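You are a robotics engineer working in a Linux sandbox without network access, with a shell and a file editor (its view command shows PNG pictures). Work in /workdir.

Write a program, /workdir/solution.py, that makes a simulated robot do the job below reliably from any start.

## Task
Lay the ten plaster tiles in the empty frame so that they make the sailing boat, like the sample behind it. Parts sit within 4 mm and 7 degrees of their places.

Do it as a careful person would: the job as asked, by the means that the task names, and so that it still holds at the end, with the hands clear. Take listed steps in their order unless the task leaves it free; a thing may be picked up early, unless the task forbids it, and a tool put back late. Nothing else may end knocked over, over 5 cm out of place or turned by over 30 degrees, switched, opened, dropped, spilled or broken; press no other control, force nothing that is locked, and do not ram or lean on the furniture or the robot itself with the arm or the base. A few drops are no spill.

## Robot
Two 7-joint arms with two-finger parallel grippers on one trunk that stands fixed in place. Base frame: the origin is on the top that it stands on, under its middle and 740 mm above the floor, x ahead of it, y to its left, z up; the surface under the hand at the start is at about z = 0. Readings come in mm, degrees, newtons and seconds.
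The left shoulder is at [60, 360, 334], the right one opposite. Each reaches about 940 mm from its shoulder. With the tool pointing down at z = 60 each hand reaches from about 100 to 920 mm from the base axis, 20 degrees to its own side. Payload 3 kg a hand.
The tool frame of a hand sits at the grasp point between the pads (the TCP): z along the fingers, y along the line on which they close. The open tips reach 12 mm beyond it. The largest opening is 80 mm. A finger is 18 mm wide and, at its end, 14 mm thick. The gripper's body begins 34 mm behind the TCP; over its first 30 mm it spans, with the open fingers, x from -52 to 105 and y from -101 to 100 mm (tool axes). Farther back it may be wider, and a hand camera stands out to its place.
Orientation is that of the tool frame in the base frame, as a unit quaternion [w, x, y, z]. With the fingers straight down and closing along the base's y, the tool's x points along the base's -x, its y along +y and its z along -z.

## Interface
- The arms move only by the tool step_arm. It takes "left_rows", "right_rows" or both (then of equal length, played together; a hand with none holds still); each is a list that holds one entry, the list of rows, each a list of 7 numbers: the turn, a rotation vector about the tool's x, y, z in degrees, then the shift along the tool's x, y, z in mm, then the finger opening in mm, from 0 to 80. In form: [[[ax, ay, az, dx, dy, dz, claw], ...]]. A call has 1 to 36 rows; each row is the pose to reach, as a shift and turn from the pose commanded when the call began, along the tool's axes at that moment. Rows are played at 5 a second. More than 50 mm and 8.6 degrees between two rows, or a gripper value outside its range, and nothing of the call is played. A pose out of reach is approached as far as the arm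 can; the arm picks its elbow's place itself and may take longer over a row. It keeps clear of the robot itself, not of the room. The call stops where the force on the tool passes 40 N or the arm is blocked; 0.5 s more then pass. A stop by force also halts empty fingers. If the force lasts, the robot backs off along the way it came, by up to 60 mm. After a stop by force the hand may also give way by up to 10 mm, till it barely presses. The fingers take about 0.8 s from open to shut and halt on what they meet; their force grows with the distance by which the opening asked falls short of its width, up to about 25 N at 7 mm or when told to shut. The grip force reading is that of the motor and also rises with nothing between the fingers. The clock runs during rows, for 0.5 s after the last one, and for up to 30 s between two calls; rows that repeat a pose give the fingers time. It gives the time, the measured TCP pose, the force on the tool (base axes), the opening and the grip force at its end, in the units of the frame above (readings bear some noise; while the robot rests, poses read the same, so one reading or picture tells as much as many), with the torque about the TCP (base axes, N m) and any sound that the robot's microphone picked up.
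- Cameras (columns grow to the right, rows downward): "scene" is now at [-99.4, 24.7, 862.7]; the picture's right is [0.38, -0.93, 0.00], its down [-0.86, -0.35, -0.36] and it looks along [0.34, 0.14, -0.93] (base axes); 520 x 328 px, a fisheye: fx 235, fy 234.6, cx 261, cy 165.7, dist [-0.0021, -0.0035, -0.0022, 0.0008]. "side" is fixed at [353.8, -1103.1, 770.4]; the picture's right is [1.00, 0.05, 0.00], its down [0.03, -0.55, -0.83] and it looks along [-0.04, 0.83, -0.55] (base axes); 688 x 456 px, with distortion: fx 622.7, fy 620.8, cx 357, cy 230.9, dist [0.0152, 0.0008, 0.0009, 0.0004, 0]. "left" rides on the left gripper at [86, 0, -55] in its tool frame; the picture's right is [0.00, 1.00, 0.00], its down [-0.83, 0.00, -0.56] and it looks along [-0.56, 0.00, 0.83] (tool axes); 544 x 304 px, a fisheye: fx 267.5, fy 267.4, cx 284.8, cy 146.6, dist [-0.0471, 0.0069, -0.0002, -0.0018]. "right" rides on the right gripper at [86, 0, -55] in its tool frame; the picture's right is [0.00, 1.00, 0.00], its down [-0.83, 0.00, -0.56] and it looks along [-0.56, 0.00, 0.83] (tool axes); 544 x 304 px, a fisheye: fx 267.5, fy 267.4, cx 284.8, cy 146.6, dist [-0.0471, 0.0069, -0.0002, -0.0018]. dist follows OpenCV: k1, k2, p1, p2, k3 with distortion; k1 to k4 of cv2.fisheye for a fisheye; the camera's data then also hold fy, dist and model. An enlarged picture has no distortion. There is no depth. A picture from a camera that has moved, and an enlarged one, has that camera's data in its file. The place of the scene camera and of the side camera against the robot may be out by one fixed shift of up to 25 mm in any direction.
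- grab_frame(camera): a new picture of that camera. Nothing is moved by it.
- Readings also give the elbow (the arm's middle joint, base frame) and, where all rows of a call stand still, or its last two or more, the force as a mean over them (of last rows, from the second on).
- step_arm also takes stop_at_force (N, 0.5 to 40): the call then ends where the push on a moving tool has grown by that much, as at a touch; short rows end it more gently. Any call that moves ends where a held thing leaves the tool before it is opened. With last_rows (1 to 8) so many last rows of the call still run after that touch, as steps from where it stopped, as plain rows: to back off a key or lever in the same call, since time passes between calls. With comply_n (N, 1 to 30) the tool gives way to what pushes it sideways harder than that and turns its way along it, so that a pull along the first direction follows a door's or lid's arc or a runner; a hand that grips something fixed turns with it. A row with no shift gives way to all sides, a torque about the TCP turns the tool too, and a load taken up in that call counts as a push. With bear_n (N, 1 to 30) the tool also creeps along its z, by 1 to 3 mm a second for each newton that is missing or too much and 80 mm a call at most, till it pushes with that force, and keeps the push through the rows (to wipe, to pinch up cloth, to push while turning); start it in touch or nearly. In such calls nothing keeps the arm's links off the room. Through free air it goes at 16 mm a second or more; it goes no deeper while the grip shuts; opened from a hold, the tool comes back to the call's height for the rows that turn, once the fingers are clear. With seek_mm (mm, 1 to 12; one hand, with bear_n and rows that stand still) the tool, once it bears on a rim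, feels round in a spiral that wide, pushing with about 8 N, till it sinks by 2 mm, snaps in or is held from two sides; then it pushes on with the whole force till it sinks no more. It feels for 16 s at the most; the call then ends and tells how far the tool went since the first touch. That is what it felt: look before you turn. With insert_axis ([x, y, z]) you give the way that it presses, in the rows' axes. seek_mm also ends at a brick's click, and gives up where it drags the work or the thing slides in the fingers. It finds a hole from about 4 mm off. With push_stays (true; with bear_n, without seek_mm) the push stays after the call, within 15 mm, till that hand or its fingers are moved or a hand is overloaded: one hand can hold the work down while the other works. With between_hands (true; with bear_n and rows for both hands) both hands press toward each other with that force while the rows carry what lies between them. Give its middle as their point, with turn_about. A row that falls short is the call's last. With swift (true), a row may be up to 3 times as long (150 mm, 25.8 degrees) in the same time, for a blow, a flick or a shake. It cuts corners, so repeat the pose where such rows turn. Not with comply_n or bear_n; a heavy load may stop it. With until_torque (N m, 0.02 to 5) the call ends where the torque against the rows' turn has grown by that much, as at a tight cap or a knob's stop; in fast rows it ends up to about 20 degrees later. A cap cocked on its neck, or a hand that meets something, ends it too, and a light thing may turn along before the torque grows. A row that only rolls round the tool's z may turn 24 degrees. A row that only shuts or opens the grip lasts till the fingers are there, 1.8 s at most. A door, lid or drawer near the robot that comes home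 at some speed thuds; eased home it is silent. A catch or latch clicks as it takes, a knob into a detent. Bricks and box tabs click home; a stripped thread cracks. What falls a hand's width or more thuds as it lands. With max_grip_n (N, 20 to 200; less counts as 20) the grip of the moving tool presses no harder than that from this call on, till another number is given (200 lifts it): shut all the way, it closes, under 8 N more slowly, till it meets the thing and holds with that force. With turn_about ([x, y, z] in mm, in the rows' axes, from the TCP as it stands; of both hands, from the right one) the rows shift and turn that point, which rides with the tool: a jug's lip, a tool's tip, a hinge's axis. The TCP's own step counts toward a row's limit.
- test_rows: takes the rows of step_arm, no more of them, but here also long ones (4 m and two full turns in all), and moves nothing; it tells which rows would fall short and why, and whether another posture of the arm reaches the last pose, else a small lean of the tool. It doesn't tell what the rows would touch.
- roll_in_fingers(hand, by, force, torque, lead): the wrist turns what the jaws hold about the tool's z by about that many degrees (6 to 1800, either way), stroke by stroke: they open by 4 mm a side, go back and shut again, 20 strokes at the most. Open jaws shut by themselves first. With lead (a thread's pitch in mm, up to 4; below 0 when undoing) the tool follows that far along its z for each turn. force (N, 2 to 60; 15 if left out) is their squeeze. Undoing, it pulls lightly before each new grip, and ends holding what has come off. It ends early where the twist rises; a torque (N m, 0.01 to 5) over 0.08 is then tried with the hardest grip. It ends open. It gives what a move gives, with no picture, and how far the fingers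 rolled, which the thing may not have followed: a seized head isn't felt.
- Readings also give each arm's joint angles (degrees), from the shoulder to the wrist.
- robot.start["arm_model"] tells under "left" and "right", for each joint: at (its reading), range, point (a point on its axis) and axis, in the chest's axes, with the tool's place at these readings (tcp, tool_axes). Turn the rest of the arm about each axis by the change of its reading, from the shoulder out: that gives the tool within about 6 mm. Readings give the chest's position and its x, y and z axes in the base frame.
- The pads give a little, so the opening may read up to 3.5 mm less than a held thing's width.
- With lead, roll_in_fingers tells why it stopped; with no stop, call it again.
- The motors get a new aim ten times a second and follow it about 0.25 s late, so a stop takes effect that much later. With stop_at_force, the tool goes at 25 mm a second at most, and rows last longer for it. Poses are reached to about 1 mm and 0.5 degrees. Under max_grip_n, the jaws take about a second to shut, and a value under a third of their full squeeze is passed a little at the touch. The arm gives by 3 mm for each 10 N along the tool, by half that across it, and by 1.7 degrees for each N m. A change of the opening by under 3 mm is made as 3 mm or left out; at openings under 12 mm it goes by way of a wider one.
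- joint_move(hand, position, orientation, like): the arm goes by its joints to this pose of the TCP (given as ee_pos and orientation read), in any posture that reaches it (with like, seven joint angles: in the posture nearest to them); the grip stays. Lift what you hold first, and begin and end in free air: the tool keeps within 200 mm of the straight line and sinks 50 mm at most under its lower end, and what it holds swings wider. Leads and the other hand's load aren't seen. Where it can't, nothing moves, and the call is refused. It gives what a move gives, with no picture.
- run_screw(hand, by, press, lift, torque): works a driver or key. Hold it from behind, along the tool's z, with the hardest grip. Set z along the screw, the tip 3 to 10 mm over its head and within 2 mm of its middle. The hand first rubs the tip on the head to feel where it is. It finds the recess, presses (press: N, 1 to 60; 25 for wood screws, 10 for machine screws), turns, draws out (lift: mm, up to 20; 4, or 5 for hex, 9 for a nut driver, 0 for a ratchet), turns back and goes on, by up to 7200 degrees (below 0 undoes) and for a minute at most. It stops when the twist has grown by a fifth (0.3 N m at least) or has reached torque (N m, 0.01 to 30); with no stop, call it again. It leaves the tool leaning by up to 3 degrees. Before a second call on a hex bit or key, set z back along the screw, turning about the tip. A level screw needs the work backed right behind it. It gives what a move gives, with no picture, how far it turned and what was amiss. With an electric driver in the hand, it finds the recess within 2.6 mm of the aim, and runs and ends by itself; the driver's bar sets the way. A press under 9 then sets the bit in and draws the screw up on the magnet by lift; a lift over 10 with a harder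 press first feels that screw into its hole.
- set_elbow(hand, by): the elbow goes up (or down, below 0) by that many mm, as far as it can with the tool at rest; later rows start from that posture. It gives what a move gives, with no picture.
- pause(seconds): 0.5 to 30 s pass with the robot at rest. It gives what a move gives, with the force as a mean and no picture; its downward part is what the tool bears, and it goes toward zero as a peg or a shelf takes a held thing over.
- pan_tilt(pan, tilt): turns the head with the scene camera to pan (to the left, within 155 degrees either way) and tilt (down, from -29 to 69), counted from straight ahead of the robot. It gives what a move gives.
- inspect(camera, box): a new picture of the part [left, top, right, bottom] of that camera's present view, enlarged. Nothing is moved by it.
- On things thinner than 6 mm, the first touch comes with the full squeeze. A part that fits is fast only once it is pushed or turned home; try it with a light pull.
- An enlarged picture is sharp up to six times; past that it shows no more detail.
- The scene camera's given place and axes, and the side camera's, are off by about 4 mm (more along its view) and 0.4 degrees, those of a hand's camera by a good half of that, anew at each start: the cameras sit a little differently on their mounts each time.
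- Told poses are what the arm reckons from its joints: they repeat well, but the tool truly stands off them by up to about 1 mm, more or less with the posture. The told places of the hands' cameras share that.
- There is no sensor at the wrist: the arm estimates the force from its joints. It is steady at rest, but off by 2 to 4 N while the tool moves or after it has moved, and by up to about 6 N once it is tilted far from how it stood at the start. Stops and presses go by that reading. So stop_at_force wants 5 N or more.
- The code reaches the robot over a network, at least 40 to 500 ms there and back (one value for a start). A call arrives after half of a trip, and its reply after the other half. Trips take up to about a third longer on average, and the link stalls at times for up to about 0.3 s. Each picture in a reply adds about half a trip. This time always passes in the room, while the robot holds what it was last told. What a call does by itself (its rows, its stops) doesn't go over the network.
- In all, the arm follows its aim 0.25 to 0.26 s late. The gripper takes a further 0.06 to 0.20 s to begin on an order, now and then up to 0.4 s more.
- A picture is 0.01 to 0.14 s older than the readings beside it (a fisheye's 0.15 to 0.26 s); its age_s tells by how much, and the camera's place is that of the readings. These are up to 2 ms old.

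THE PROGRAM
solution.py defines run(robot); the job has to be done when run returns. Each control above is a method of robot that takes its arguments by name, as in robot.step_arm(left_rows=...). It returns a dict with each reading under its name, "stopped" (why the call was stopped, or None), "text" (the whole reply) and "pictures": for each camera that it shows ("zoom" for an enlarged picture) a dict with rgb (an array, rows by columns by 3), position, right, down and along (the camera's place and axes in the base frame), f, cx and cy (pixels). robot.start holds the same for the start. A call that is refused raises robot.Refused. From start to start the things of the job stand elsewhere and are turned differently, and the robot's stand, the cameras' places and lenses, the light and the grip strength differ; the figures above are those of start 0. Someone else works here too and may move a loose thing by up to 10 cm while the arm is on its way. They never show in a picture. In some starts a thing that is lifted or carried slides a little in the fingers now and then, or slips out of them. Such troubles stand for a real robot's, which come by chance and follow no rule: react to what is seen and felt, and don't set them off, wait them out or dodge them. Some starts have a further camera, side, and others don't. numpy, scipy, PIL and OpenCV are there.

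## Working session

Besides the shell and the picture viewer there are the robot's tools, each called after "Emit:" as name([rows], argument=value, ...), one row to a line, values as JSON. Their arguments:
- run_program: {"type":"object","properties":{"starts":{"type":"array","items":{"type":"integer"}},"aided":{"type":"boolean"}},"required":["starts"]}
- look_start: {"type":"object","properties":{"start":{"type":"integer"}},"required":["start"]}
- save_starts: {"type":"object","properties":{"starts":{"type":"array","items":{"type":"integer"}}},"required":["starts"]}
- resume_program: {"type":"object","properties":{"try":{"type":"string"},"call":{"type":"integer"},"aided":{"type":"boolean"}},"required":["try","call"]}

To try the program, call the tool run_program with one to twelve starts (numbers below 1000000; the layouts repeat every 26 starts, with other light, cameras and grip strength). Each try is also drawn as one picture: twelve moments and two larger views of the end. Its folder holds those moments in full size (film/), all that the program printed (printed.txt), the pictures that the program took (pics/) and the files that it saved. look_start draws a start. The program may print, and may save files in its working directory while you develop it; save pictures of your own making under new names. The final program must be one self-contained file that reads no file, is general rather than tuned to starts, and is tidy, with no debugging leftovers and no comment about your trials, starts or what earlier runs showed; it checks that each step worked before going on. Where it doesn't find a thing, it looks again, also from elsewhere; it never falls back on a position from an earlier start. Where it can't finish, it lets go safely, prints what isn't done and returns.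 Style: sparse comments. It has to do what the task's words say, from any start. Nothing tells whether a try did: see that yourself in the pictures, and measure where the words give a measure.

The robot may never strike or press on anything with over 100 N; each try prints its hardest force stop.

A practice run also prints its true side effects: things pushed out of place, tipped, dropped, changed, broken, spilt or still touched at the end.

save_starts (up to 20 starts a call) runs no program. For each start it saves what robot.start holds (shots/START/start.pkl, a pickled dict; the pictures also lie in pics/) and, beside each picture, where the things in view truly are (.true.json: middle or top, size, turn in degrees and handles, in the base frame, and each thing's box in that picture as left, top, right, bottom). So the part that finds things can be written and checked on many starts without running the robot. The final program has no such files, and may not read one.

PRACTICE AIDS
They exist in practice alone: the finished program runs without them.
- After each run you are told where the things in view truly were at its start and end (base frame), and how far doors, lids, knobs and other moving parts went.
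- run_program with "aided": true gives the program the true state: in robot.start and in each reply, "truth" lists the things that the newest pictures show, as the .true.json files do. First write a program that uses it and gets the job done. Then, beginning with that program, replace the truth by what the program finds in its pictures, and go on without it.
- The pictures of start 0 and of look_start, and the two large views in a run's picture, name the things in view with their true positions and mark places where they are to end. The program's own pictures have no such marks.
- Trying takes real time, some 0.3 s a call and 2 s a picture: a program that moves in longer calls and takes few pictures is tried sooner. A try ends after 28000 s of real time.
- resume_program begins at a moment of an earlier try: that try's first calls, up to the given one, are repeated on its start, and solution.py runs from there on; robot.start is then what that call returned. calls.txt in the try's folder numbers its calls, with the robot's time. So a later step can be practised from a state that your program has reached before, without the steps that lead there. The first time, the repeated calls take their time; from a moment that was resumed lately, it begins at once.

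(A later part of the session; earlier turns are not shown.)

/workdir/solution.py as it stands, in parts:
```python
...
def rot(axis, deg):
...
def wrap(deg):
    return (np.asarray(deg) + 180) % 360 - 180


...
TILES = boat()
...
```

Emit:
run_program(starts=[209,236,263,290,318,345,374,402,432,459,486,514], aided=false)

```text
start 209: the program ran to its end; ended at 772 s after 478 calls; force stops 0; side effects: none; picture: runs/040_start209/film.png
truly, at the start (base frame, mm): plaque frame middle [297.0, 67.0, 12.0], turned -100.0 degrees; sea tile middle [344.0, 409.0, 12.0], turned -84.0 degrees; sea tile middle [467.0, -140.0, 12.0], turned 92.0 degrees; wave tile middle [423.0, -232.0, 12.0], turned 142.0 degrees; wave tile middle [223.0, 402.0, 12.0], turned -27.0 degrees; hull tile middle [191.0, -132.0, 12.0], turned 116.0 degrees; sail tile middle [357.0, -108.0, 12.0], turned 47.0 degrees; sail tile middle [347.0, 291.0, 12.0], turned -145.0 degrees; sky tile middle [192.0, -247.0, 12.0], turned 54.0 degrees; sky tile middle [484.0, 365.0, 12.0], turned -102.0 degrees; sky tile middle [197.0, 234.0, 12.0], turned 178.0 degrees; sample plaque middle [548.0, 168.0, 93.0], turned -62.0 degrees; art brush middle [703.0, -375.0, 125.0], turned 5.0 degrees; art brush middle [710.0, -385.0, 126.0], turned 8.0 degrees; art brush middle [695.0, -408.0, 126.0], turned -72.0 degrees; art brush middle [705.0, -402.0, 126.0], turned -41.0 degrees
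truly, at the end (base frame, mm): plaque frame middle [297.0, 67.0, 12.0], turned -100.0 degrees; sea tile middle [255.0, 117.0, 26.0], turned -100.0 degrees; sea tile middle [243.0, 40.0, 26.0], turned -100.0 degrees; wave tile middle [284.0, 132.0, 26.0], turned -100.0 degrees; wave tile middle [265.0, 11.0, 26.0], turned -100.0 degrees; hull tile middle [275.0, 72.0, 26.0], turned -100.0 degrees; sail tile middle [324.0, 84.0, 26.0], turned -100.0 degrees; sail tile middle [316.0, 29.0, 26.0], turned -100.0 degrees; sky tile middle [316.0, 120.0, 26.0], turned -100.0 degrees; sky tile middle [348.0, 99.0, 26.0], turned -100.0 degrees; sky tile middle [317.0, 15.0, 26.0], turned -100.0 degrees
Setback: the fingers did not close on the relief.
Setback: the tile is not seen in the fingers.
Setback: the large-cloud sky tile slipped out.
All ten tiles are laid.

start 236: the program ran to its end; ended at 619 s after 348 calls; force stops 0; side effects: none; picture: runs/040_start236/film.png
truly, at the start (base frame, mm): plaque frame middle [250.0, -32.0, 12.0], turned -15.0 degrees; sea tile middle [333.0, 288.0, 12.0], turned 70.0 degrees; sea tile middle [483.0, -264.0, 12.0], turned 122.0 degrees; wave tile middle [336.0, -346.0, 12.0], turned 149.0 degrees; wave tile middle [216.0, 278.0, 12.0], turned -105.0 degrees; hull tile middle [148.0, -229.0, 12.0], turned 106.0 degrees; sail tile middle [378.0, -218.0, 12.0], turned -2.0 degrees; sail tile middle [506.0, 94.0, 12.0], turned -144.0 degrees; sky tile middle [231.0, -258.0, 12.0], turned -55.0 degrees; sky tile middle [524.0, 297.0, 12.0], turned -116.0 degrees; sky tile middle [169.0, 141.0, 12.0], turned 0.0 degrees; sample plaque middle [551.0, -85.0, 93.0], turned -101.0 degrees; art brush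 middle [703.0, -475.0, 125.0], turned 5.0 degrees; art brush middle [710.0, -485.0, 126.0], turned 8.0 degrees; art brush middle [695.0, -508.0, 126.0], turned -72.0 degrees; art brush middle [705.0, -502.0, 126.0], turned -41.0 degrees
truly, at the end (base frame, mm): plaque frame middle [250.0, -32.0, 12.0], turned -15.0 degrees; sea tile middle [198.0, -69.0, 26.0], turned -16.0 degrees; sea tile middle [272.0, -87.0, 26.0], turned -15.0 degrees; wave tile middle [185.0, -39.0, 26.0], turned -15.0 degrees; wave tile middle [304.0, -67.0, 26.0], turned -15.0 degrees; hull tile middle [245.0, -53.0, 26.0], turned -14.0 degrees; sail tile middle [235.0, -2.0, 26.0], turned -15.0 degrees; sail tile middle [287.0, -16.0, 26.0], turned -15.0 degrees; sky tile middle [199.0, -7.0, 26.0], turned -15.0 degrees; sky tile middle [223.0, 22.0, 26.0], turned -14.0 degrees; sky tile middle [304.0, -16.0, 26.0], turned -15.0 degrees
All ten tiles are laid.

start 263: the program ran to its end; ended at 502 s after 381 calls; force stops 0; side effects: none; picture: runs/040_start263/film.png
truly, at the start (base frame, mm): plaque frame middle [277.0, -44.0, 12.0], turned -100.0 degrees; sea tile middle [398.0, 349.0, 12.0], turned 96.0 degrees; sea tile middle [445.0, -254.0, 12.0], turned -111.0 degrees; wave tile middle [468.0, -358.0, 12.0], turned 131.0 degrees; wave tile middle [130.0, 250.0, 12.0], turned -120.0 degrees; hull tile middle [114.0, -211.0, 12.0], turned 118.0 degrees; sail tile middle [357.0, -215.0, 12.0], turned 84.0 degrees; sail tile middle [368.0, 130.0, 12.0], turned -159.0 degrees; sky tile middle [210.0, -290.0, 12.0], turned -58.0 degrees; sky tile middle [514.0, 258.0, 12.0], turned -71.0 degrees; sky tile middle [266.0, 167.0, 12.0], turned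 -9.0 degrees; art brush middle [703.0, -475.0, 125.0], turned 5.0 degrees; art brush middle [695.0, -509.0, 126.0], turned -72.0 degrees; art brush middle [710.0, -486.0, 126.0], turned 8.0 degrees; art brush middle [705.0, -503.0, 126.0], turned -41.0 degrees; sample plaque middle [562.0, -19.0, 93.0], turned -82.0 degrees
truly, at the end (base frame, mm): plaque frame middle [277.0, -44.0, 12.0], turned -100.0 degrees; sea tile middle [236.0, 5.0, 26.0], turned -100.0 degrees; sea tile middle [224.0, -71.0, 26.0], turned -100.0 degrees; wave tile middle [263.0, 20.0, 26.0], turned -101.0 degrees; wave tile middle [247.0, -101.0, 26.0], turned -100.0 degrees; hull tile middle [255.0, -42.0, 26.0], turned -100.0 degrees; sail tile middle [306.0, -27.0, 26.0], turned -100.0 degrees; sail tile middle [296.0, -81.0, 26.0], turned -100.0 degrees; sky tile middle [297.0, 9.0, 26.0], turned -100.0 degrees; sky tile middle [329.0, -13.0, 26.0], turned -100.0 degrees; sky tile middle [298.0, -96.0, 26.0], turned -100.0 degrees
All ten tiles are laid.

start 290: the program ran to its end; ended at 497 s after 363 calls; force stops 0; side effects: none; picture: runs/040_start290/film.png
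truly, at the start (base frame, mm): plaque frame middle [301.0, 76.0, 12.0], turned -76.0 degrees; sea tile middle [182.0, 309.0, 12.0], turned 60.0 degrees; sea tile middle [390.0, -135.0, 12.0], turned -81.0 degrees; wave tile middle [275.0, -258.0, 12.0], turned 166.0 degrees; wave tile middle [374.0, 318.0, 12.0], turned -149.0 degrees; hull tile middle [134.0, -116.0, 12.0], turned 47.0 degrees; sail tile middle [311.0, -130.0, 12.0], turned 79.0 degrees; sail tile middle [468.0, 197.0, 12.0], turned -151.0 degrees; sky tile middle [175.0, -267.0, 12.0], turned 152.0 degrees; sky tile middle [459.0, 440.0, 12.0], turned -167.0 degrees; sky tile middle [288.0, 260.0, 12.0], turned 3.0 degrees; sample plaque middle [546.0, 4.0, 93.0], turned -97.0 degrees; art brush middle [703.0, -375.0, 125.0], turned 5.0 degrees; art brush middle [710.0, -386.0, 126.0], turned 8.0 degrees; art brush middle [705.0, -403.0, 126.0], turned -41.0 degrees; art brush middle [695.0, -409.0, 126.0], turned -72.0 degrees
truly, at the end (base frame, mm): plaque frame middle [301.0, 78.0, 12.0], turned -76.0 degrees; sea tile middle [243.0, 106.0, 26.0], turned -76.0 degrees; sea tile middle [263.0, 31.0, 26.0], turned -76.0 degrees; wave tile middle [262.0, 131.0, 26.0], turned -76.0 degrees; wave tile middle [296.0, 13.0, 26.0], turned -75.0 degrees; hull tile middle [280.0, 71.0, 26.0], turned -77.0 degrees; sail tile middle [320.0, 105.0, 26.0], turned -76.0 degrees; sail tile middle [332.0, 51.0, 26.0], turned -76.0 degrees; sky tile middle [297.0, 133.0, 26.0], turned -76.0 degrees; sky tile middle [335.0, 126.0, 26.0], turned -77.0 degrees; sky tile middle [340.0, 39.0, 26.0], turned -76.0 degrees
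All ten tiles are laid.

start 318: the program ran to its end; ended at 530 s after 388 calls; force stops 0; side effects: none; picture: runs/040_start318/film.png
truly, at the start (base frame, mm): plaque frame middle [257.0, -21.0, 12.0], turned -143.0 degrees; sea tile middle [332.0, 327.0, 12.0], turned 70.0 degrees; sea tile middle [510.0, -208.0, 12.0], turned -65.0 degrees; wave tile middle [484.0, -305.0, 12.0], turned 127.0 degrees; wave tile middle [150.0, 200.0, 12.0], turned -78.0 degrees; hull tile middle [229.0, -222.0, 12.0], turned 93.0 degrees; sail tile middle [323.0, -205.0, 12.0], turned 73.0 degrees; sail tile middle [375.0, 192.0, 12.0], turned -161.0 degrees; sky tile middle [277.0, -361.0, 12.0], turned 6.0 degrees; sky tile middle [463.0, 266.0, 12.0], turned -101.0 degrees; sky tile middle [226.0, 204.0, 12.0], turned 11.0 degrees; sample plaque middle [568.0, 29.0, 93.0], turned -102.0 degrees; art brush middle [703.0, -475.0, 125.0], turned 5.0 degrees; art brush middle [710.0, -486.0, 126.0], turned 8.0 degrees; art brush middle [695.0, -509.0, 126.0], turned -72.0 degrees; art brush middle [705.0, -503.0, 126.0], turned -41.0 degrees
truly, at the end (base frame, mm): plaque frame middle [257.0, -21.0, 12.0], turned -143.0 degrees; sea tile middle [261.0, 44.0, 26.0], turned -143.0 degrees; sea tile middle [200.0, -3.0, 26.0], turned -143.0 degrees; wave tile middle [292.0, 35.0, 26.0], turned -143.0 degrees; wave tile middle [195.0, -41.0, 26.0], turned -143.0 degrees; hull tile middle [244.0, -4.0, 26.0], turned -144.0 degrees; sail tile middle [290.0, -29.0, 26.0], turned -143.0 degrees; sail tile middle [246.0, -60.0, 26.0], turned -144.0 degrees; sky tile middle [308.0, 4.0, 26.0], turned -144.0 degrees; sky tile middle [316.0, -34.0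, 26.0], turned -143.0 degrees; sky tile middle [236.0, -73.0, 26.0], turned -143.0 degrees
Setback: the tile is not seen in the fingers.
All ten tiles are laid.

start 345: the program ran to its end; ended at 779 s after 448 calls; force stops 0; side effects: none; picture: runs/040_start345/film.png
truly, at the start (base frame, mm): plaque frame middle [239.0, -95.0, 12.0], turned 172.0 degrees; sea tile middle [292.0, 263.0, 12.0], turned 94.0 degrees; sea tile middle [418.0, -241.0, 12.0], turned 80.0 degrees; wave tile middle [489.0, -311.0, 12.0], turned -40.0 degrees; wave tile middle [203.0, 220.0, 12.0], turned 64.0 degrees; hull tile middle [202.0, -291.0, 12.0], turned 70.0 degrees; sail tile middle [303.0, -291.0, 12.0], turned 74.0 degrees; sail tile middle [320.0, 158.0, 12.0], turned -167.0 degrees; sky tile middle [296.0, -418.0, 12.0], turned -50.0 degrees; sky tile middle [447.0, 280.0, 12.0], turned 142.0 degrees; sky tile middle [134.0, 62.0, 12.0], turned -4.0 degrees; sample plaque middle [522.0, -48.0, 93.0], turned -95.0 degrees; art brush middle [703.0, -525.0, 125.0], turned 5.0 degrees; art brush middle [695.0, -558.0, 126.0], turned -72.0 degrees; art brush middle [710.0, -535.0, 126.0], turned 8.0 degrees; art brush middle [705.0, -552.0, 126.0], turned -41.0 degrees
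truly, at the end (base frame, mm): plaque frame middle [239.0, -95.0, 12.0], turned 172.0 degrees; sea tile middle [191.0, -137.0, 26.0], turned -7.0 degrees; sea tile middle [268.0, -147.0, 26.0], turned -8.0 degrees; wave tile middle [174.0, -110.0, 26.0], turned -8.0 degrees; wave tile middle [296.0, -123.0, 26.0], turned -8.0 degrees; hull tile middle [236.0, -115.0, 26.0], turned -9.0 degrees; sail tile middle [220.0, -67.0, 26.0], turned -8.0 degrees; sail tile middle [276.0, -73.0, 26.0], turned -8.0 degrees; sky tile middle [185.0, -76.0, 26.0], turned -8.0 degrees; sky tile middle [206.0, -45.0, 26.0], turned -8.0 degrees; sky tile middle [290.0, -73.0, 26.0], turned -8.0 degrees
Setback: the orange-fish sea tile slipped out.
Setback: the orange-fish sea tile did not lie face up.
All ten tiles are laid.

start 374: the program ran to its end; ended at 540 s after 373 calls; force stops 0; side effects: none; picture: runs/040_start374/film.png
truly, at the start (base frame, mm): plaque frame middle [239.0, -75.0, 12.0], turned 180.0 degrees; sea tile middle [391.0, 294.0, 12.0], turned 62.0 degrees; sea tile middle [454.0, -304.0, 12.0], turned 68.0 degrees; wave tile middle [371.0, -414.0, 12.0], turned -94.0 degrees; wave tile middle [244.0, 272.0, 12.0], turned -176.0 degrees; hull tile middle [168.0, -258.0, 12.0], turned 98.0 degrees; sail tile middle [271.0, -224.0, 12.0], turned 70.0 degrees; sail tile middle [435.0, 12.0, 12.0], turned -104.0 degrees; sky tile middle [241.0, -404.0, 12.0], turned -38.0 degrees; sky tile middle [514.0, 135.0, 12.0], turned -100.0 degrees; sky tile middle [302.0, 120.0, 12.0], turned -13.0 degrees; sample plaque middle [588.0, -127.0, 93.0], turned -100.0 degrees; tall glass middle [688.0, -539.0, 75.0], turned -90.0 degrees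; paint box middle [690.0, 350.0, 8.0], turned -86.0 degrees
truly, at the end (base frame, mm): plaque frame middle [239.0, -75.0, 12.0], turned 180.0 degrees; sea tile middle [281.0, -27.0, 26.0], turned -179.0 degrees; sea tile middle [206.0, -27.0, 26.0], turned -179.0 degrees; wave tile middle [301.0, -52.0, 26.0], turned 180.0 degrees; wave tile middle [177.0, -55.0, 26.0], turned 180.0 degrees; hull tile middle [238.0, -55.0, 26.0], turned 179.0 degrees; sail tile middle [262.0, -101.0, 26.0], turned 179.0 degrees; sail tile middle [206.0, -100.0, 26.0], turned 180.0 degrees; sky tile middle [295.0, -86.0, 26.0], turned 180.0 degrees; sky tile middle [278.0, -121.0, 26.0], turned 180.0 degrees; sky tile middle [191.0, -104.0, 26.0], turned 179.0 degrees
All ten tiles are laid.

start 402: the program ran to its end; ended at 495 s after 344 calls; force stops 0; side effects: none; picture: runs/040_start402/film.png
truly, at the start (base frame, mm): plaque frame middle [330.0, 79.0, 12.0], turned -4.0 degrees; sea tile middle [393.0, 446.0, 12.0], turned 59.0 degrees; sea tile middle [390.0, -81.0, 12.0], turned -73.0 degrees; wave tile middle [284.0, -188.0, 12.0], turned 141.0 degrees; wave tile middle [261.0, 325.0, 12.0], turned 36.0 degrees; hull tile middle [164.0, -118.0, 12.0], turned 83.0 degrees; sail tile middle [279.0, -84.0, 12.0], turned 22.0 degrees; sail tile middle [364.0, 246.0, 12.0], turned -51.0 degrees; sky tile middle [201.0, -251.0, 12.0], turned -48.0 degrees; sky tile middle [486.0, 426.0, 12.0], turned 118.0 degrees; sky tile middle [197.0, 236.0, 12.0], turned 19.0 degrees; art brush middle [703.0, -375.0, 125.0], turned 5.0 degrees; art brush middle [710.0, -386.0, 126.0], turned 8.0 degrees; art brush middle [705.0, -403.0, 126.0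], turned -41.0 degrees; art brush middle [695.0, -409.0, 126.0], turned -72.0 degrees; paint box middle [690.0, 500.0, 8.0], turned -86.0 degrees
truly, at the end (base frame, mm): plaque frame middle [329.0, 79.0, 12.0], turned -4.0 degrees; sea tile middle [285.0, 33.0, 26.0], turned -5.0 degrees; sea tile middle [362.0, 30.0, 26.0], turned -3.0 degrees; wave tile middle [267.0, 60.0, 26.0], turned -5.0 degrees; wave tile middle [390.0, 56.0, 26.0], turned -4.0 degrees; hull tile middle [328.0, 58.0, 26.0], turned -5.0 degrees; sail tile middle [308.0, 106.0, 26.0], turned -4.0 degrees; sail tile middle [363.0, 102.0, 26.0], turned -4.0 degrees; sky tile middle [275.0, 94.0, 26.0], turned -4.0 degrees; sky tile middle [293.0, 128.0, 26.0], turned -4.0 degrees; sky tile middle [379.0, 105.0, 26.0], turned -4.0 degrees
All ten tiles are laid.

start 432: the program ran to its end; ended at 518 s after 365 calls; force stops 0; side effects: none; picture: runs/040_start432/film.png
truly, at the start (base frame, mm): plaque frame middle [264.0, -21.0, 12.0], turned -153.0 degrees; sea tile middle [402.0, 285.0, 12.0], turned 91.0 degrees; sea tile middle [515.0, -167.0, 12.0], turned -80.0 degrees; wave tile middle [472.0, -334.0, 12.0], turned 34.0 degrees; wave tile middle [108.0, 174.0, 12.0], turned 31.0 degrees; hull tile middle [216.0, -232.0, 12.0], turned 70.0 degrees; sail tile middle [364.0, -224.0, 12.0], turned 86.0 degrees; sail tile middle [320.0, 162.0, 12.0], turned -152.0 degrees; sky tile middle [279.0, -409.0, 12.0], turned 91.0 degrees; sky tile middle [471.0, 319.0, 12.0], turned -110.0 degrees; sky tile middle [222.0, 164.0, 12.0], turned 4.0 degrees; sample plaque middle [571.0, 52.0, 93.0], turned -100.0 degrees; art brush middle [703.0, -475.0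, 125.0], turned 5.0 degrees; art brush middle [710.0, -486.0, 126.0], turned 8.0 degrees; art brush middle [695.0, -509.0, 126.0], turned -72.0 degrees; art brush middle [705.0, -503.0, 126.0], turned -41.0 degrees
truly, at the end (base frame, mm): plaque frame middle [263.0, -22.0, 12.0], turned -153.0 degrees; sea tile middle [277.0, 41.0, 26.0], turned -153.0 degrees; sea tile middle [208.0, 4.0, 26.0], turned -153.0 degrees; wave tile middle [305.0, 28.0, 26.0], turned -152.0 degrees; wave tile middle [199.0, -31.0, 26.0], turned -153.0 degrees; hull tile middle [253.0, -2.0, 26.0], turned -152.0 degrees; sail tile middle [294.0, -32.0, 26.0], turned -152.0 degrees; sail tile middle [246.0, -60.0, 26.0], turned -152.0 degrees; sky tile middle [317.0, -5.0, 26.0], turned -153.0 degrees; sky tile middle [319.0, -44.0, 26.0], turned -153.0 degrees; sky tile middle [234.0, -69.0, 26.0], turned -152.0 degrees
All ten tiles are laid.

start 459: the program ran to its end; ended at 575 s after 378 calls; force stops 0; side effects: none; picture: runs/040_start459/film.png
truly, at the start (base frame, mm): plaque frame middle [261.0, 68.0, 12.0], turned 100.0 degrees; sea tile middle [432.0, 409.0, 12.0], turned 74.0 degrees; sea tile middle [514.0, -105.0, 12.0], turned -62.0 degrees; wave tile middle [339.0, -243.0, 12.0], turned 124.0 degrees; wave tile middle [363.0, 408.0, 12.0], turned -87.0 degrees; hull tile middle [161.0, -120.0, 12.0], turned 64.0 degrees; sail tile middle [255.0, -183.0, 12.0], turned 100.0 degrees; sail tile middle [375.0, 247.0, 12.0], turned -167.0 degrees; sky tile middle [152.0, -245.0, 12.0], turned 95.0 degrees; sky tile middle [359.0, 497.0, 12.0], turned 0.0 degrees; sky tile middle [260.0, 273.0, 12.0], turned -16.0 degrees; sample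 plaque middle [579.0, 104.0, 93.0], turned -71.0 degrees; art brush middle [703.0, -375.0, 125.0], turned 5.0 degrees; art brush middle [710.0, -386.0, 126.0], turned 8.0 degrees; art brush middle [705.0, -403.0, 126.0], turned -41.0 degrees; art brush middle [695.0, -409.0, 126.0], turned -72.0 degrees
truly, at the end (base frame, mm): plaque frame middle [261.0, 68.0, 12.0], turned 100.0 degrees; sea tile middle [205.0, 101.0, 26.0], turned -80.0 degrees; sea tile middle [220.0, 24.0, 26.0], turned -80.0 degrees; wave tile middle [227.0, 125.0, 26.0], turned -80.0 degrees; wave tile middle [251.0, 4.0, 26.0], turned -80.0 degrees; hull tile middle [240.0, 63.0, 26.0], turned -81.0 degrees; sail tile middle [282.0, 95.0, 26.0], turned -80.0 degrees; sail tile middle [292.0, 39.0, 26.0], turned -80.0 degrees; sky tile middle [262.0, 125.0, 26.0], turned -80.0 degrees; sky tile middle [299.0, 115.0, 26.0], turned -80.0 degrees; sky tile middle [298.0, 27.0, 26.0], turned -80.0 degrees
Setback: the heart sail tile slipped out.
All ten tiles are laid.

start 486: the program ran to its end; ended at 609 s after 404 calls; force stops 0; side effects: none; picture: runs/040_start486/film.png
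truly, at the start (base frame, mm): plaque frame middle [298.0, 19.0, 12.0], turned -74.0 degrees; sea tile middle [323.0, 327.0, 12.0], turned 90.0 degrees; sea tile middle [410.0, -178.0, 12.0], turned -95.0 degrees; wave tile middle [502.0, -195.0, 12.0], turned 92.0 degrees; wave tile middle [314.0, 420.0, 12.0], turned -90.0 degrees; hull tile middle [125.0, -76.0, 12.0], turned 72.0 degrees; sail tile middle [337.0, -215.0, 12.0], turned -80.0 degrees; sail tile middle [384.0, 221.0, 12.0], turned -170.0 degrees; sky tile middle [232.0, -254.0, 12.0], turned -30.0 degrees; sky tile middle [436.0, 327.0, 12.0], turned -95.0 degrees; sky tile middle [243.0, 234.0, 12.0], turned 63.0 degrees; sample plaque middle [526.0, 65.0, 93.0], turned -73.0 degrees; art brush middle [703.0, -425.0, 125.0], turned 5.0 degrees; art brush middle [710.0, -436.0, 126.0], turned 8.0 degrees; art brush middle [705.0, -453.0, 126.0], turned -41.0 degrees; art brush middle [695.0, -459.0, 126.0], turned -72.0 degrees
truly, at the end (base frame, mm): plaque frame middle [298.0, 19.0, 12.0], turned -74.0 degrees; sea tile middle [240.0, 46.0, 26.0], turned -74.0 degrees; sea tile middle [261.0, -26.0, 26.0], turned -75.0 degrees; wave tile middle [259.0, 71.0, 26.0], turned -73.0 degrees; wave tile middle [294.0, -46.0, 26.0], turned -75.0 degrees; hull tile middle [278.0, 11.0, 26.0], turned -76.0 degrees; sail tile middle [316.0, 47.0, 26.0], turned -74.0 degrees; sail tile middle [331.0, -6.0, 26.0], turned -74.0 degrees; sky tile middle [293.0, 75.0, 26.0], turned -74.0 degrees; sky tile middle [331.0, 70.0, 26.0], turned -74.0 degrees; sky tile middle [339.0, -19.0, 26.0], turned -74.0 degrees
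All ten tiles are laid.

start 514: the program ran to its end; ended at 722 s after 437 calls; force stops 0; side effects: none; picture: runs/040_start514/film.png
truly, at the start (base frame, mm): plaque frame middle [260.0, 115.0, 12.0], turned -103.0 degrees; sea tile middle [255.0, 470.0, 12.0], turned 105.0 degrees; sea tile middle [344.0, -114.0, 12.0], turned -70.0 degrees; wave tile middle [376.0, -252.0, 12.0], turned 157.0 degrees; wave tile middle [319.0, 366.0, 12.0], turned 144.0 degrees; hull tile middle [107.0, -47.0, 12.0], turned 92.0 degrees; sail tile middle [220.0, -119.0, 12.0], turned 72.0 degrees; sail tile middle [418.0, 277.0, 12.0], turned -144.0 degrees; sky tile middle [133.0, -237.0, 12.0], turned 10.0 degrees; sky tile middle [423.0, 425.0, 12.0], turned 84.0 degrees; sky tile middle [232.0, 310.0, 12.0], turned 107.0 degrees; sample plaque middle [542.0, 87.0, 93.0], turned -65.0 degrees; art brush middle [653.0, -325.0, 125.0], turned 5.0 degrees; art brush middle [660.0, -335.0, 126.0], turned 8.0 degrees; art brush middle [655.0, -352.0, 126.0], turned -41.0 degrees; art brush middle [645.0, -358.0, 126.0], turned -72.0 degrees
truly, at the end (base frame, mm): plaque frame middle [260.0, 115.0, 12.0], turned -103.0 degrees; sea tile middle [221.0, 167.0, 26.0], turned -103.0 degrees; sea tile middle [205.0, 91.0, 26.0], turned -103.0 degrees; wave tile middle [251.0, 180.0, 26.0], turned -103.0 degrees; wave tile middle [226.0, 60.0, 26.0], turned -103.0 degrees; hull tile middle [238.0, 120.0, 26.0], turned -103.0 degrees; sail tile middle [291.0, 132.0, 26.0], turned -103.0 degrees; sail tile middle [278.0, 77.0, 26.0], turned -103.0 degrees; sky tile middle [283.0, 167.0, 26.0], turned -103.0 degrees; sky tile middle [313.0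, 144.0, 26.0], turned -102.0 degrees; sky tile middle [278.0, 62.0, 26.0], turned -103.0 degrees
All ten tiles are laid.
```

```bash
cd /workdir; md5sum solution.py runs/040_start514/solution.py; cat > meas2.py <<'EOF'
import numpy as np, solution as S
runs={
209:[(297,67,-100),(255,117,-100),(243,40,-100),(284,132,-100),(265,11,-100),(275,72,-100),(324,84,-100),(316,29,-100),(316,120,-100),(348,99,-100),(317,15,-100)],
236:[(250,-32,-15),(198,-69,-16),(272,-87,-15),(185,-39,-15),(304,-67,-15),(245,-53,-14),(235,-2,-15),(287,-16,-15),(199,-7,-15),(223,22,-14),(304,-16,-15)],
263:[(277,-44,-100),(236,5,-100),(224,-71,-100),(263,20,-101),(247,-101,-100),(255,-42,-100),(306,-27,-100),(296,-81,-100),(297,9,-100),(329,-13,-100),(298,-96,-100)],
290:[(301,78,-76),(243,106,-76),(263,31,-76),(262,131,-76),(296,13,-75),(280,71,-77),(320,105,-76),(332,51,-76),(297,133,-76),(335,126,-77),(340,39,-76)],
318:[(257,-21,-143),(261,44,-143),(200,-3,-143),(292,35,-143),(195,-41,-143),(244,-4,-144),(290,-29,-143),(246,-60,-144),(308,4,-144),(316,-34,-143),(236,-73,-143)],
345:[(239,-95,-8),(191,-137,-7),(268,-147,-8),(174,-110,-8),(296,-123,-8),(236,-115,-9),(220,-67,-8),(276,-73,-8),(185,-76,-8),(206,-45,-8),(290,-73,-8)],
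374:[(239,-75,180),(281,-27,-179),(206,-27,-179),(301,-52,180),(177,-55,180),(238,-55,179),(262,-101,179),(206,-100,180),(295,-86,180),(278,-121,180),(191,-104,179)],
402:[(329,79,-4),(285,33,-5),(362,30,-3),(267,60,-5),(390,56,-4),(328,58,-5),(308,106,-4),(363,102,-4),(275,94,-4),(293,128,-4),(379,105,-4)],
432:[(263,-22,-153),(277,41,-153),(208,4,-153),(305,28,-152),(199,-31,-153),(253,-2,-152),(294,-32,-152),(246,-60,-152),(317,-5,-153),(319,-44,-153),(234,-69,-152)],
459:[(261,68,-80),(205,101,-80),(220,24,-80),(227,125,-80),(251,4,-80),(240,63,-81),(282,95,-80),(292,39,-80),(262,125,-80),(299,115,-80),(298,27,-80)],
486:[(298,19,-74),(240,46,-74),(261,-26,-75),(259,71,-73),(294,-46,-75),(278,11,-76),(316,47,-74),(331,-6,-74),(293,75,-74),(331,70,-74),(339,-19,-74)],
514:[(260,115,-103),(221,167,-103),(205,91,-103),(251,180,-103),(226,60,-103),(238,120,-103),(291,132,-103),(278,77,-103),(283,167,-103),(313,144,-102),(278,62,-103)]}
order=[0,1,2,3,4,8,9,5,6,7]
O=[S.TILES[i].outline+S.TILES[i].home[:2,3] for i in order]
true=np.array([(85,27),(95,30),(45,28),(44,27),(108,29),(60,67),(47,64),(56,40),(88,35),(73,68)],float)
tip=np.array([(1,0),(-1,0),(1,0),(-1,0),(0,0),(-1,1),(1,1),(1,0),(1,0),(-1,0)])
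want=np.array([(o.min(0)+o.max(0))/2 for o in O])-tip*(np.array([np.ptp(o,axis=0) for o in O])-true)/2
for k,r in runs.items():
    r=np.array(r,float); e=np.linalg.norm((r[1:,:2]-r[0,:2])@S.rot(2,r[0,2])[:2,:2]-want,axis=1)
    print(k,'worst %.1f mm'%e.max(),S.TILES[order[e.argmax()]].name,'| %.0f deg'%np.abs(S.wrap(r[1:,2]-r[0,2])).max())
EOF
python meas2.py
```

```text
abe9378ae6d0944bd462376484dce65c  solution.py
abe9378ae6d0944bd462376484dce65c  runs/040_start514/solution.py
209 worst 2.5 mm hull tile | 0 deg
236 worst 1.4 mm sun sky tile | 1 deg
263 worst 1.3 mm sun sky tile | 1 deg
290 worst 2.3 mm flower sail tile | 1 deg
318 worst 1.9 mm star wave tile | 1 deg
345 worst 2.4 mm flower sail tile | 1 deg
374 worst 3.0 mm white-fish sea tile | 1 deg
402 worst 1.4 mm large-cloud sky tile | 1 deg
432 worst 2.0 mm shell wave tile | 1 deg
459 worst 1.9 mm flower sail tile | 1 deg
486 worst 2.9 mm white-fish sea tile | 2 deg
514 worst 1.9 mm heart sail tile | 1 deg
```

View /workdir/runs/040_start345/film.png

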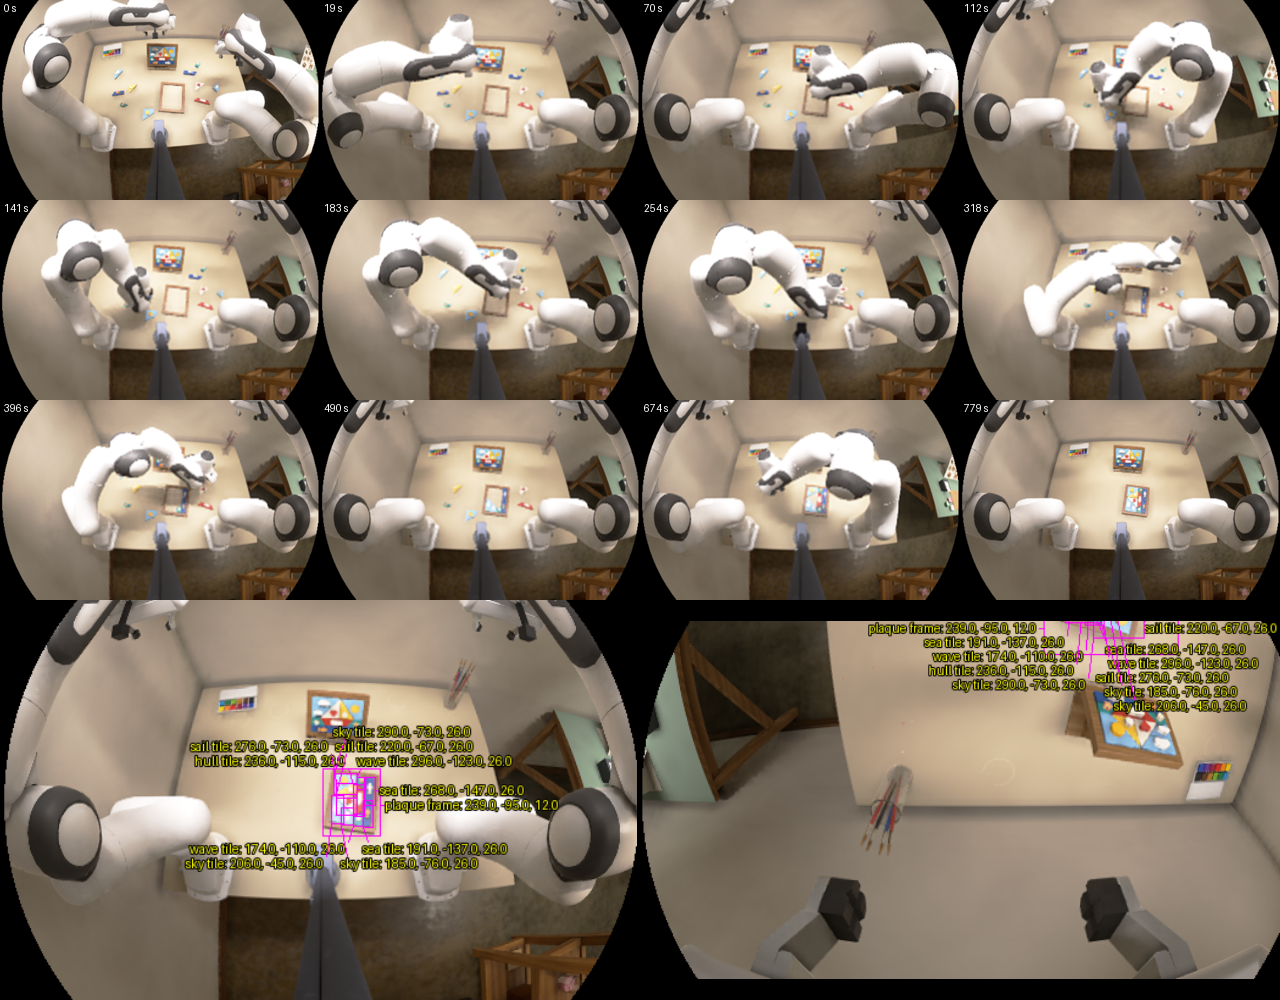

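```bash
cd /workdir && md5sum solution.py && wc -l solution.py && python -c "import ast;ast.parse(open('solution.py').read());print('parses')" && echo '--- file access / aids / leftovers:' && (grep -nE "open\(|truth|pickle|imread|imwrite|np\.load|np\.save|DEBUG|TODO" solution.py || echo none) && echo '--- comments:' && grep -nE "#" solution.py | head -60 && ls -d runs/040* 
```

```text
abe9378ae6d0944bd462376484dce65c  solution.py
1700 solution.py
parses
--- file access / aids / leftovers:
none
--- comments:
16:# ---------------------------------------------------------------- poses and polygons
135:# A solid is a convex prism: pose, outline, and its two ends along z. ACROSS lays that z along x.
146:# ---------------------------------------------------------------- the parts
264:# ---------------------------------------------------------------- pictures
324:# Colours against the table top: red less green, blue less green, their spread, log brightness, its spread.
350:    # In shade, white looks like the table and peach like wood.
487:    # A side face that is only a few pixels wide blurs into the edge.
502:    # In the hand's shade a top may be darker than the side; the step then lies above the chamfer.
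508:        rank[falls < 0] *= 0.4  # Beyond a dark joint, the light rises again at the neighbour.
596:# ---------------------------------------------------------------- the arms and their paths
608:# The arm as balls: link, place on it, radius. Link 7 is the tool.
710:        # The elbow folds less far when the forearm's bulge faces the shoulder.
822:# ---------------------------------------------------------------- grips
846:        # A camera that is leaned far down sees the tile edge on, and can't tell how it sits.
850:        # A grip that doesn't hold turns the tile as the fingers close.
877:# ---------------------------------------------------------------- the robot
1032:# ---------------------------------------------------------------- what stands where
1170:        # A pose that is off by the rim's width fits most edges, too.
1326:# ---------------------------------------------------------------- the job
1328:# Outer tiles first, so that each finds an open side.
1345:    # Choosing how to move a tile.
1445:    # Moving a tile.
1468:        # The fingers come close before the last bit, so that they pass over the slab's edge.
1602:        # The fingers follow the arc of the touched point, a little ahead of it so that they keep their hold.
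runs/040_start209
runs/040_start236
runs/040_start263
runs/040_start290
runs/040_start318
runs/040_start345
runs/040_start374
runs/040_start402
runs/040_start432
runs/040_start459
runs/040_start486
runs/040_start514
```

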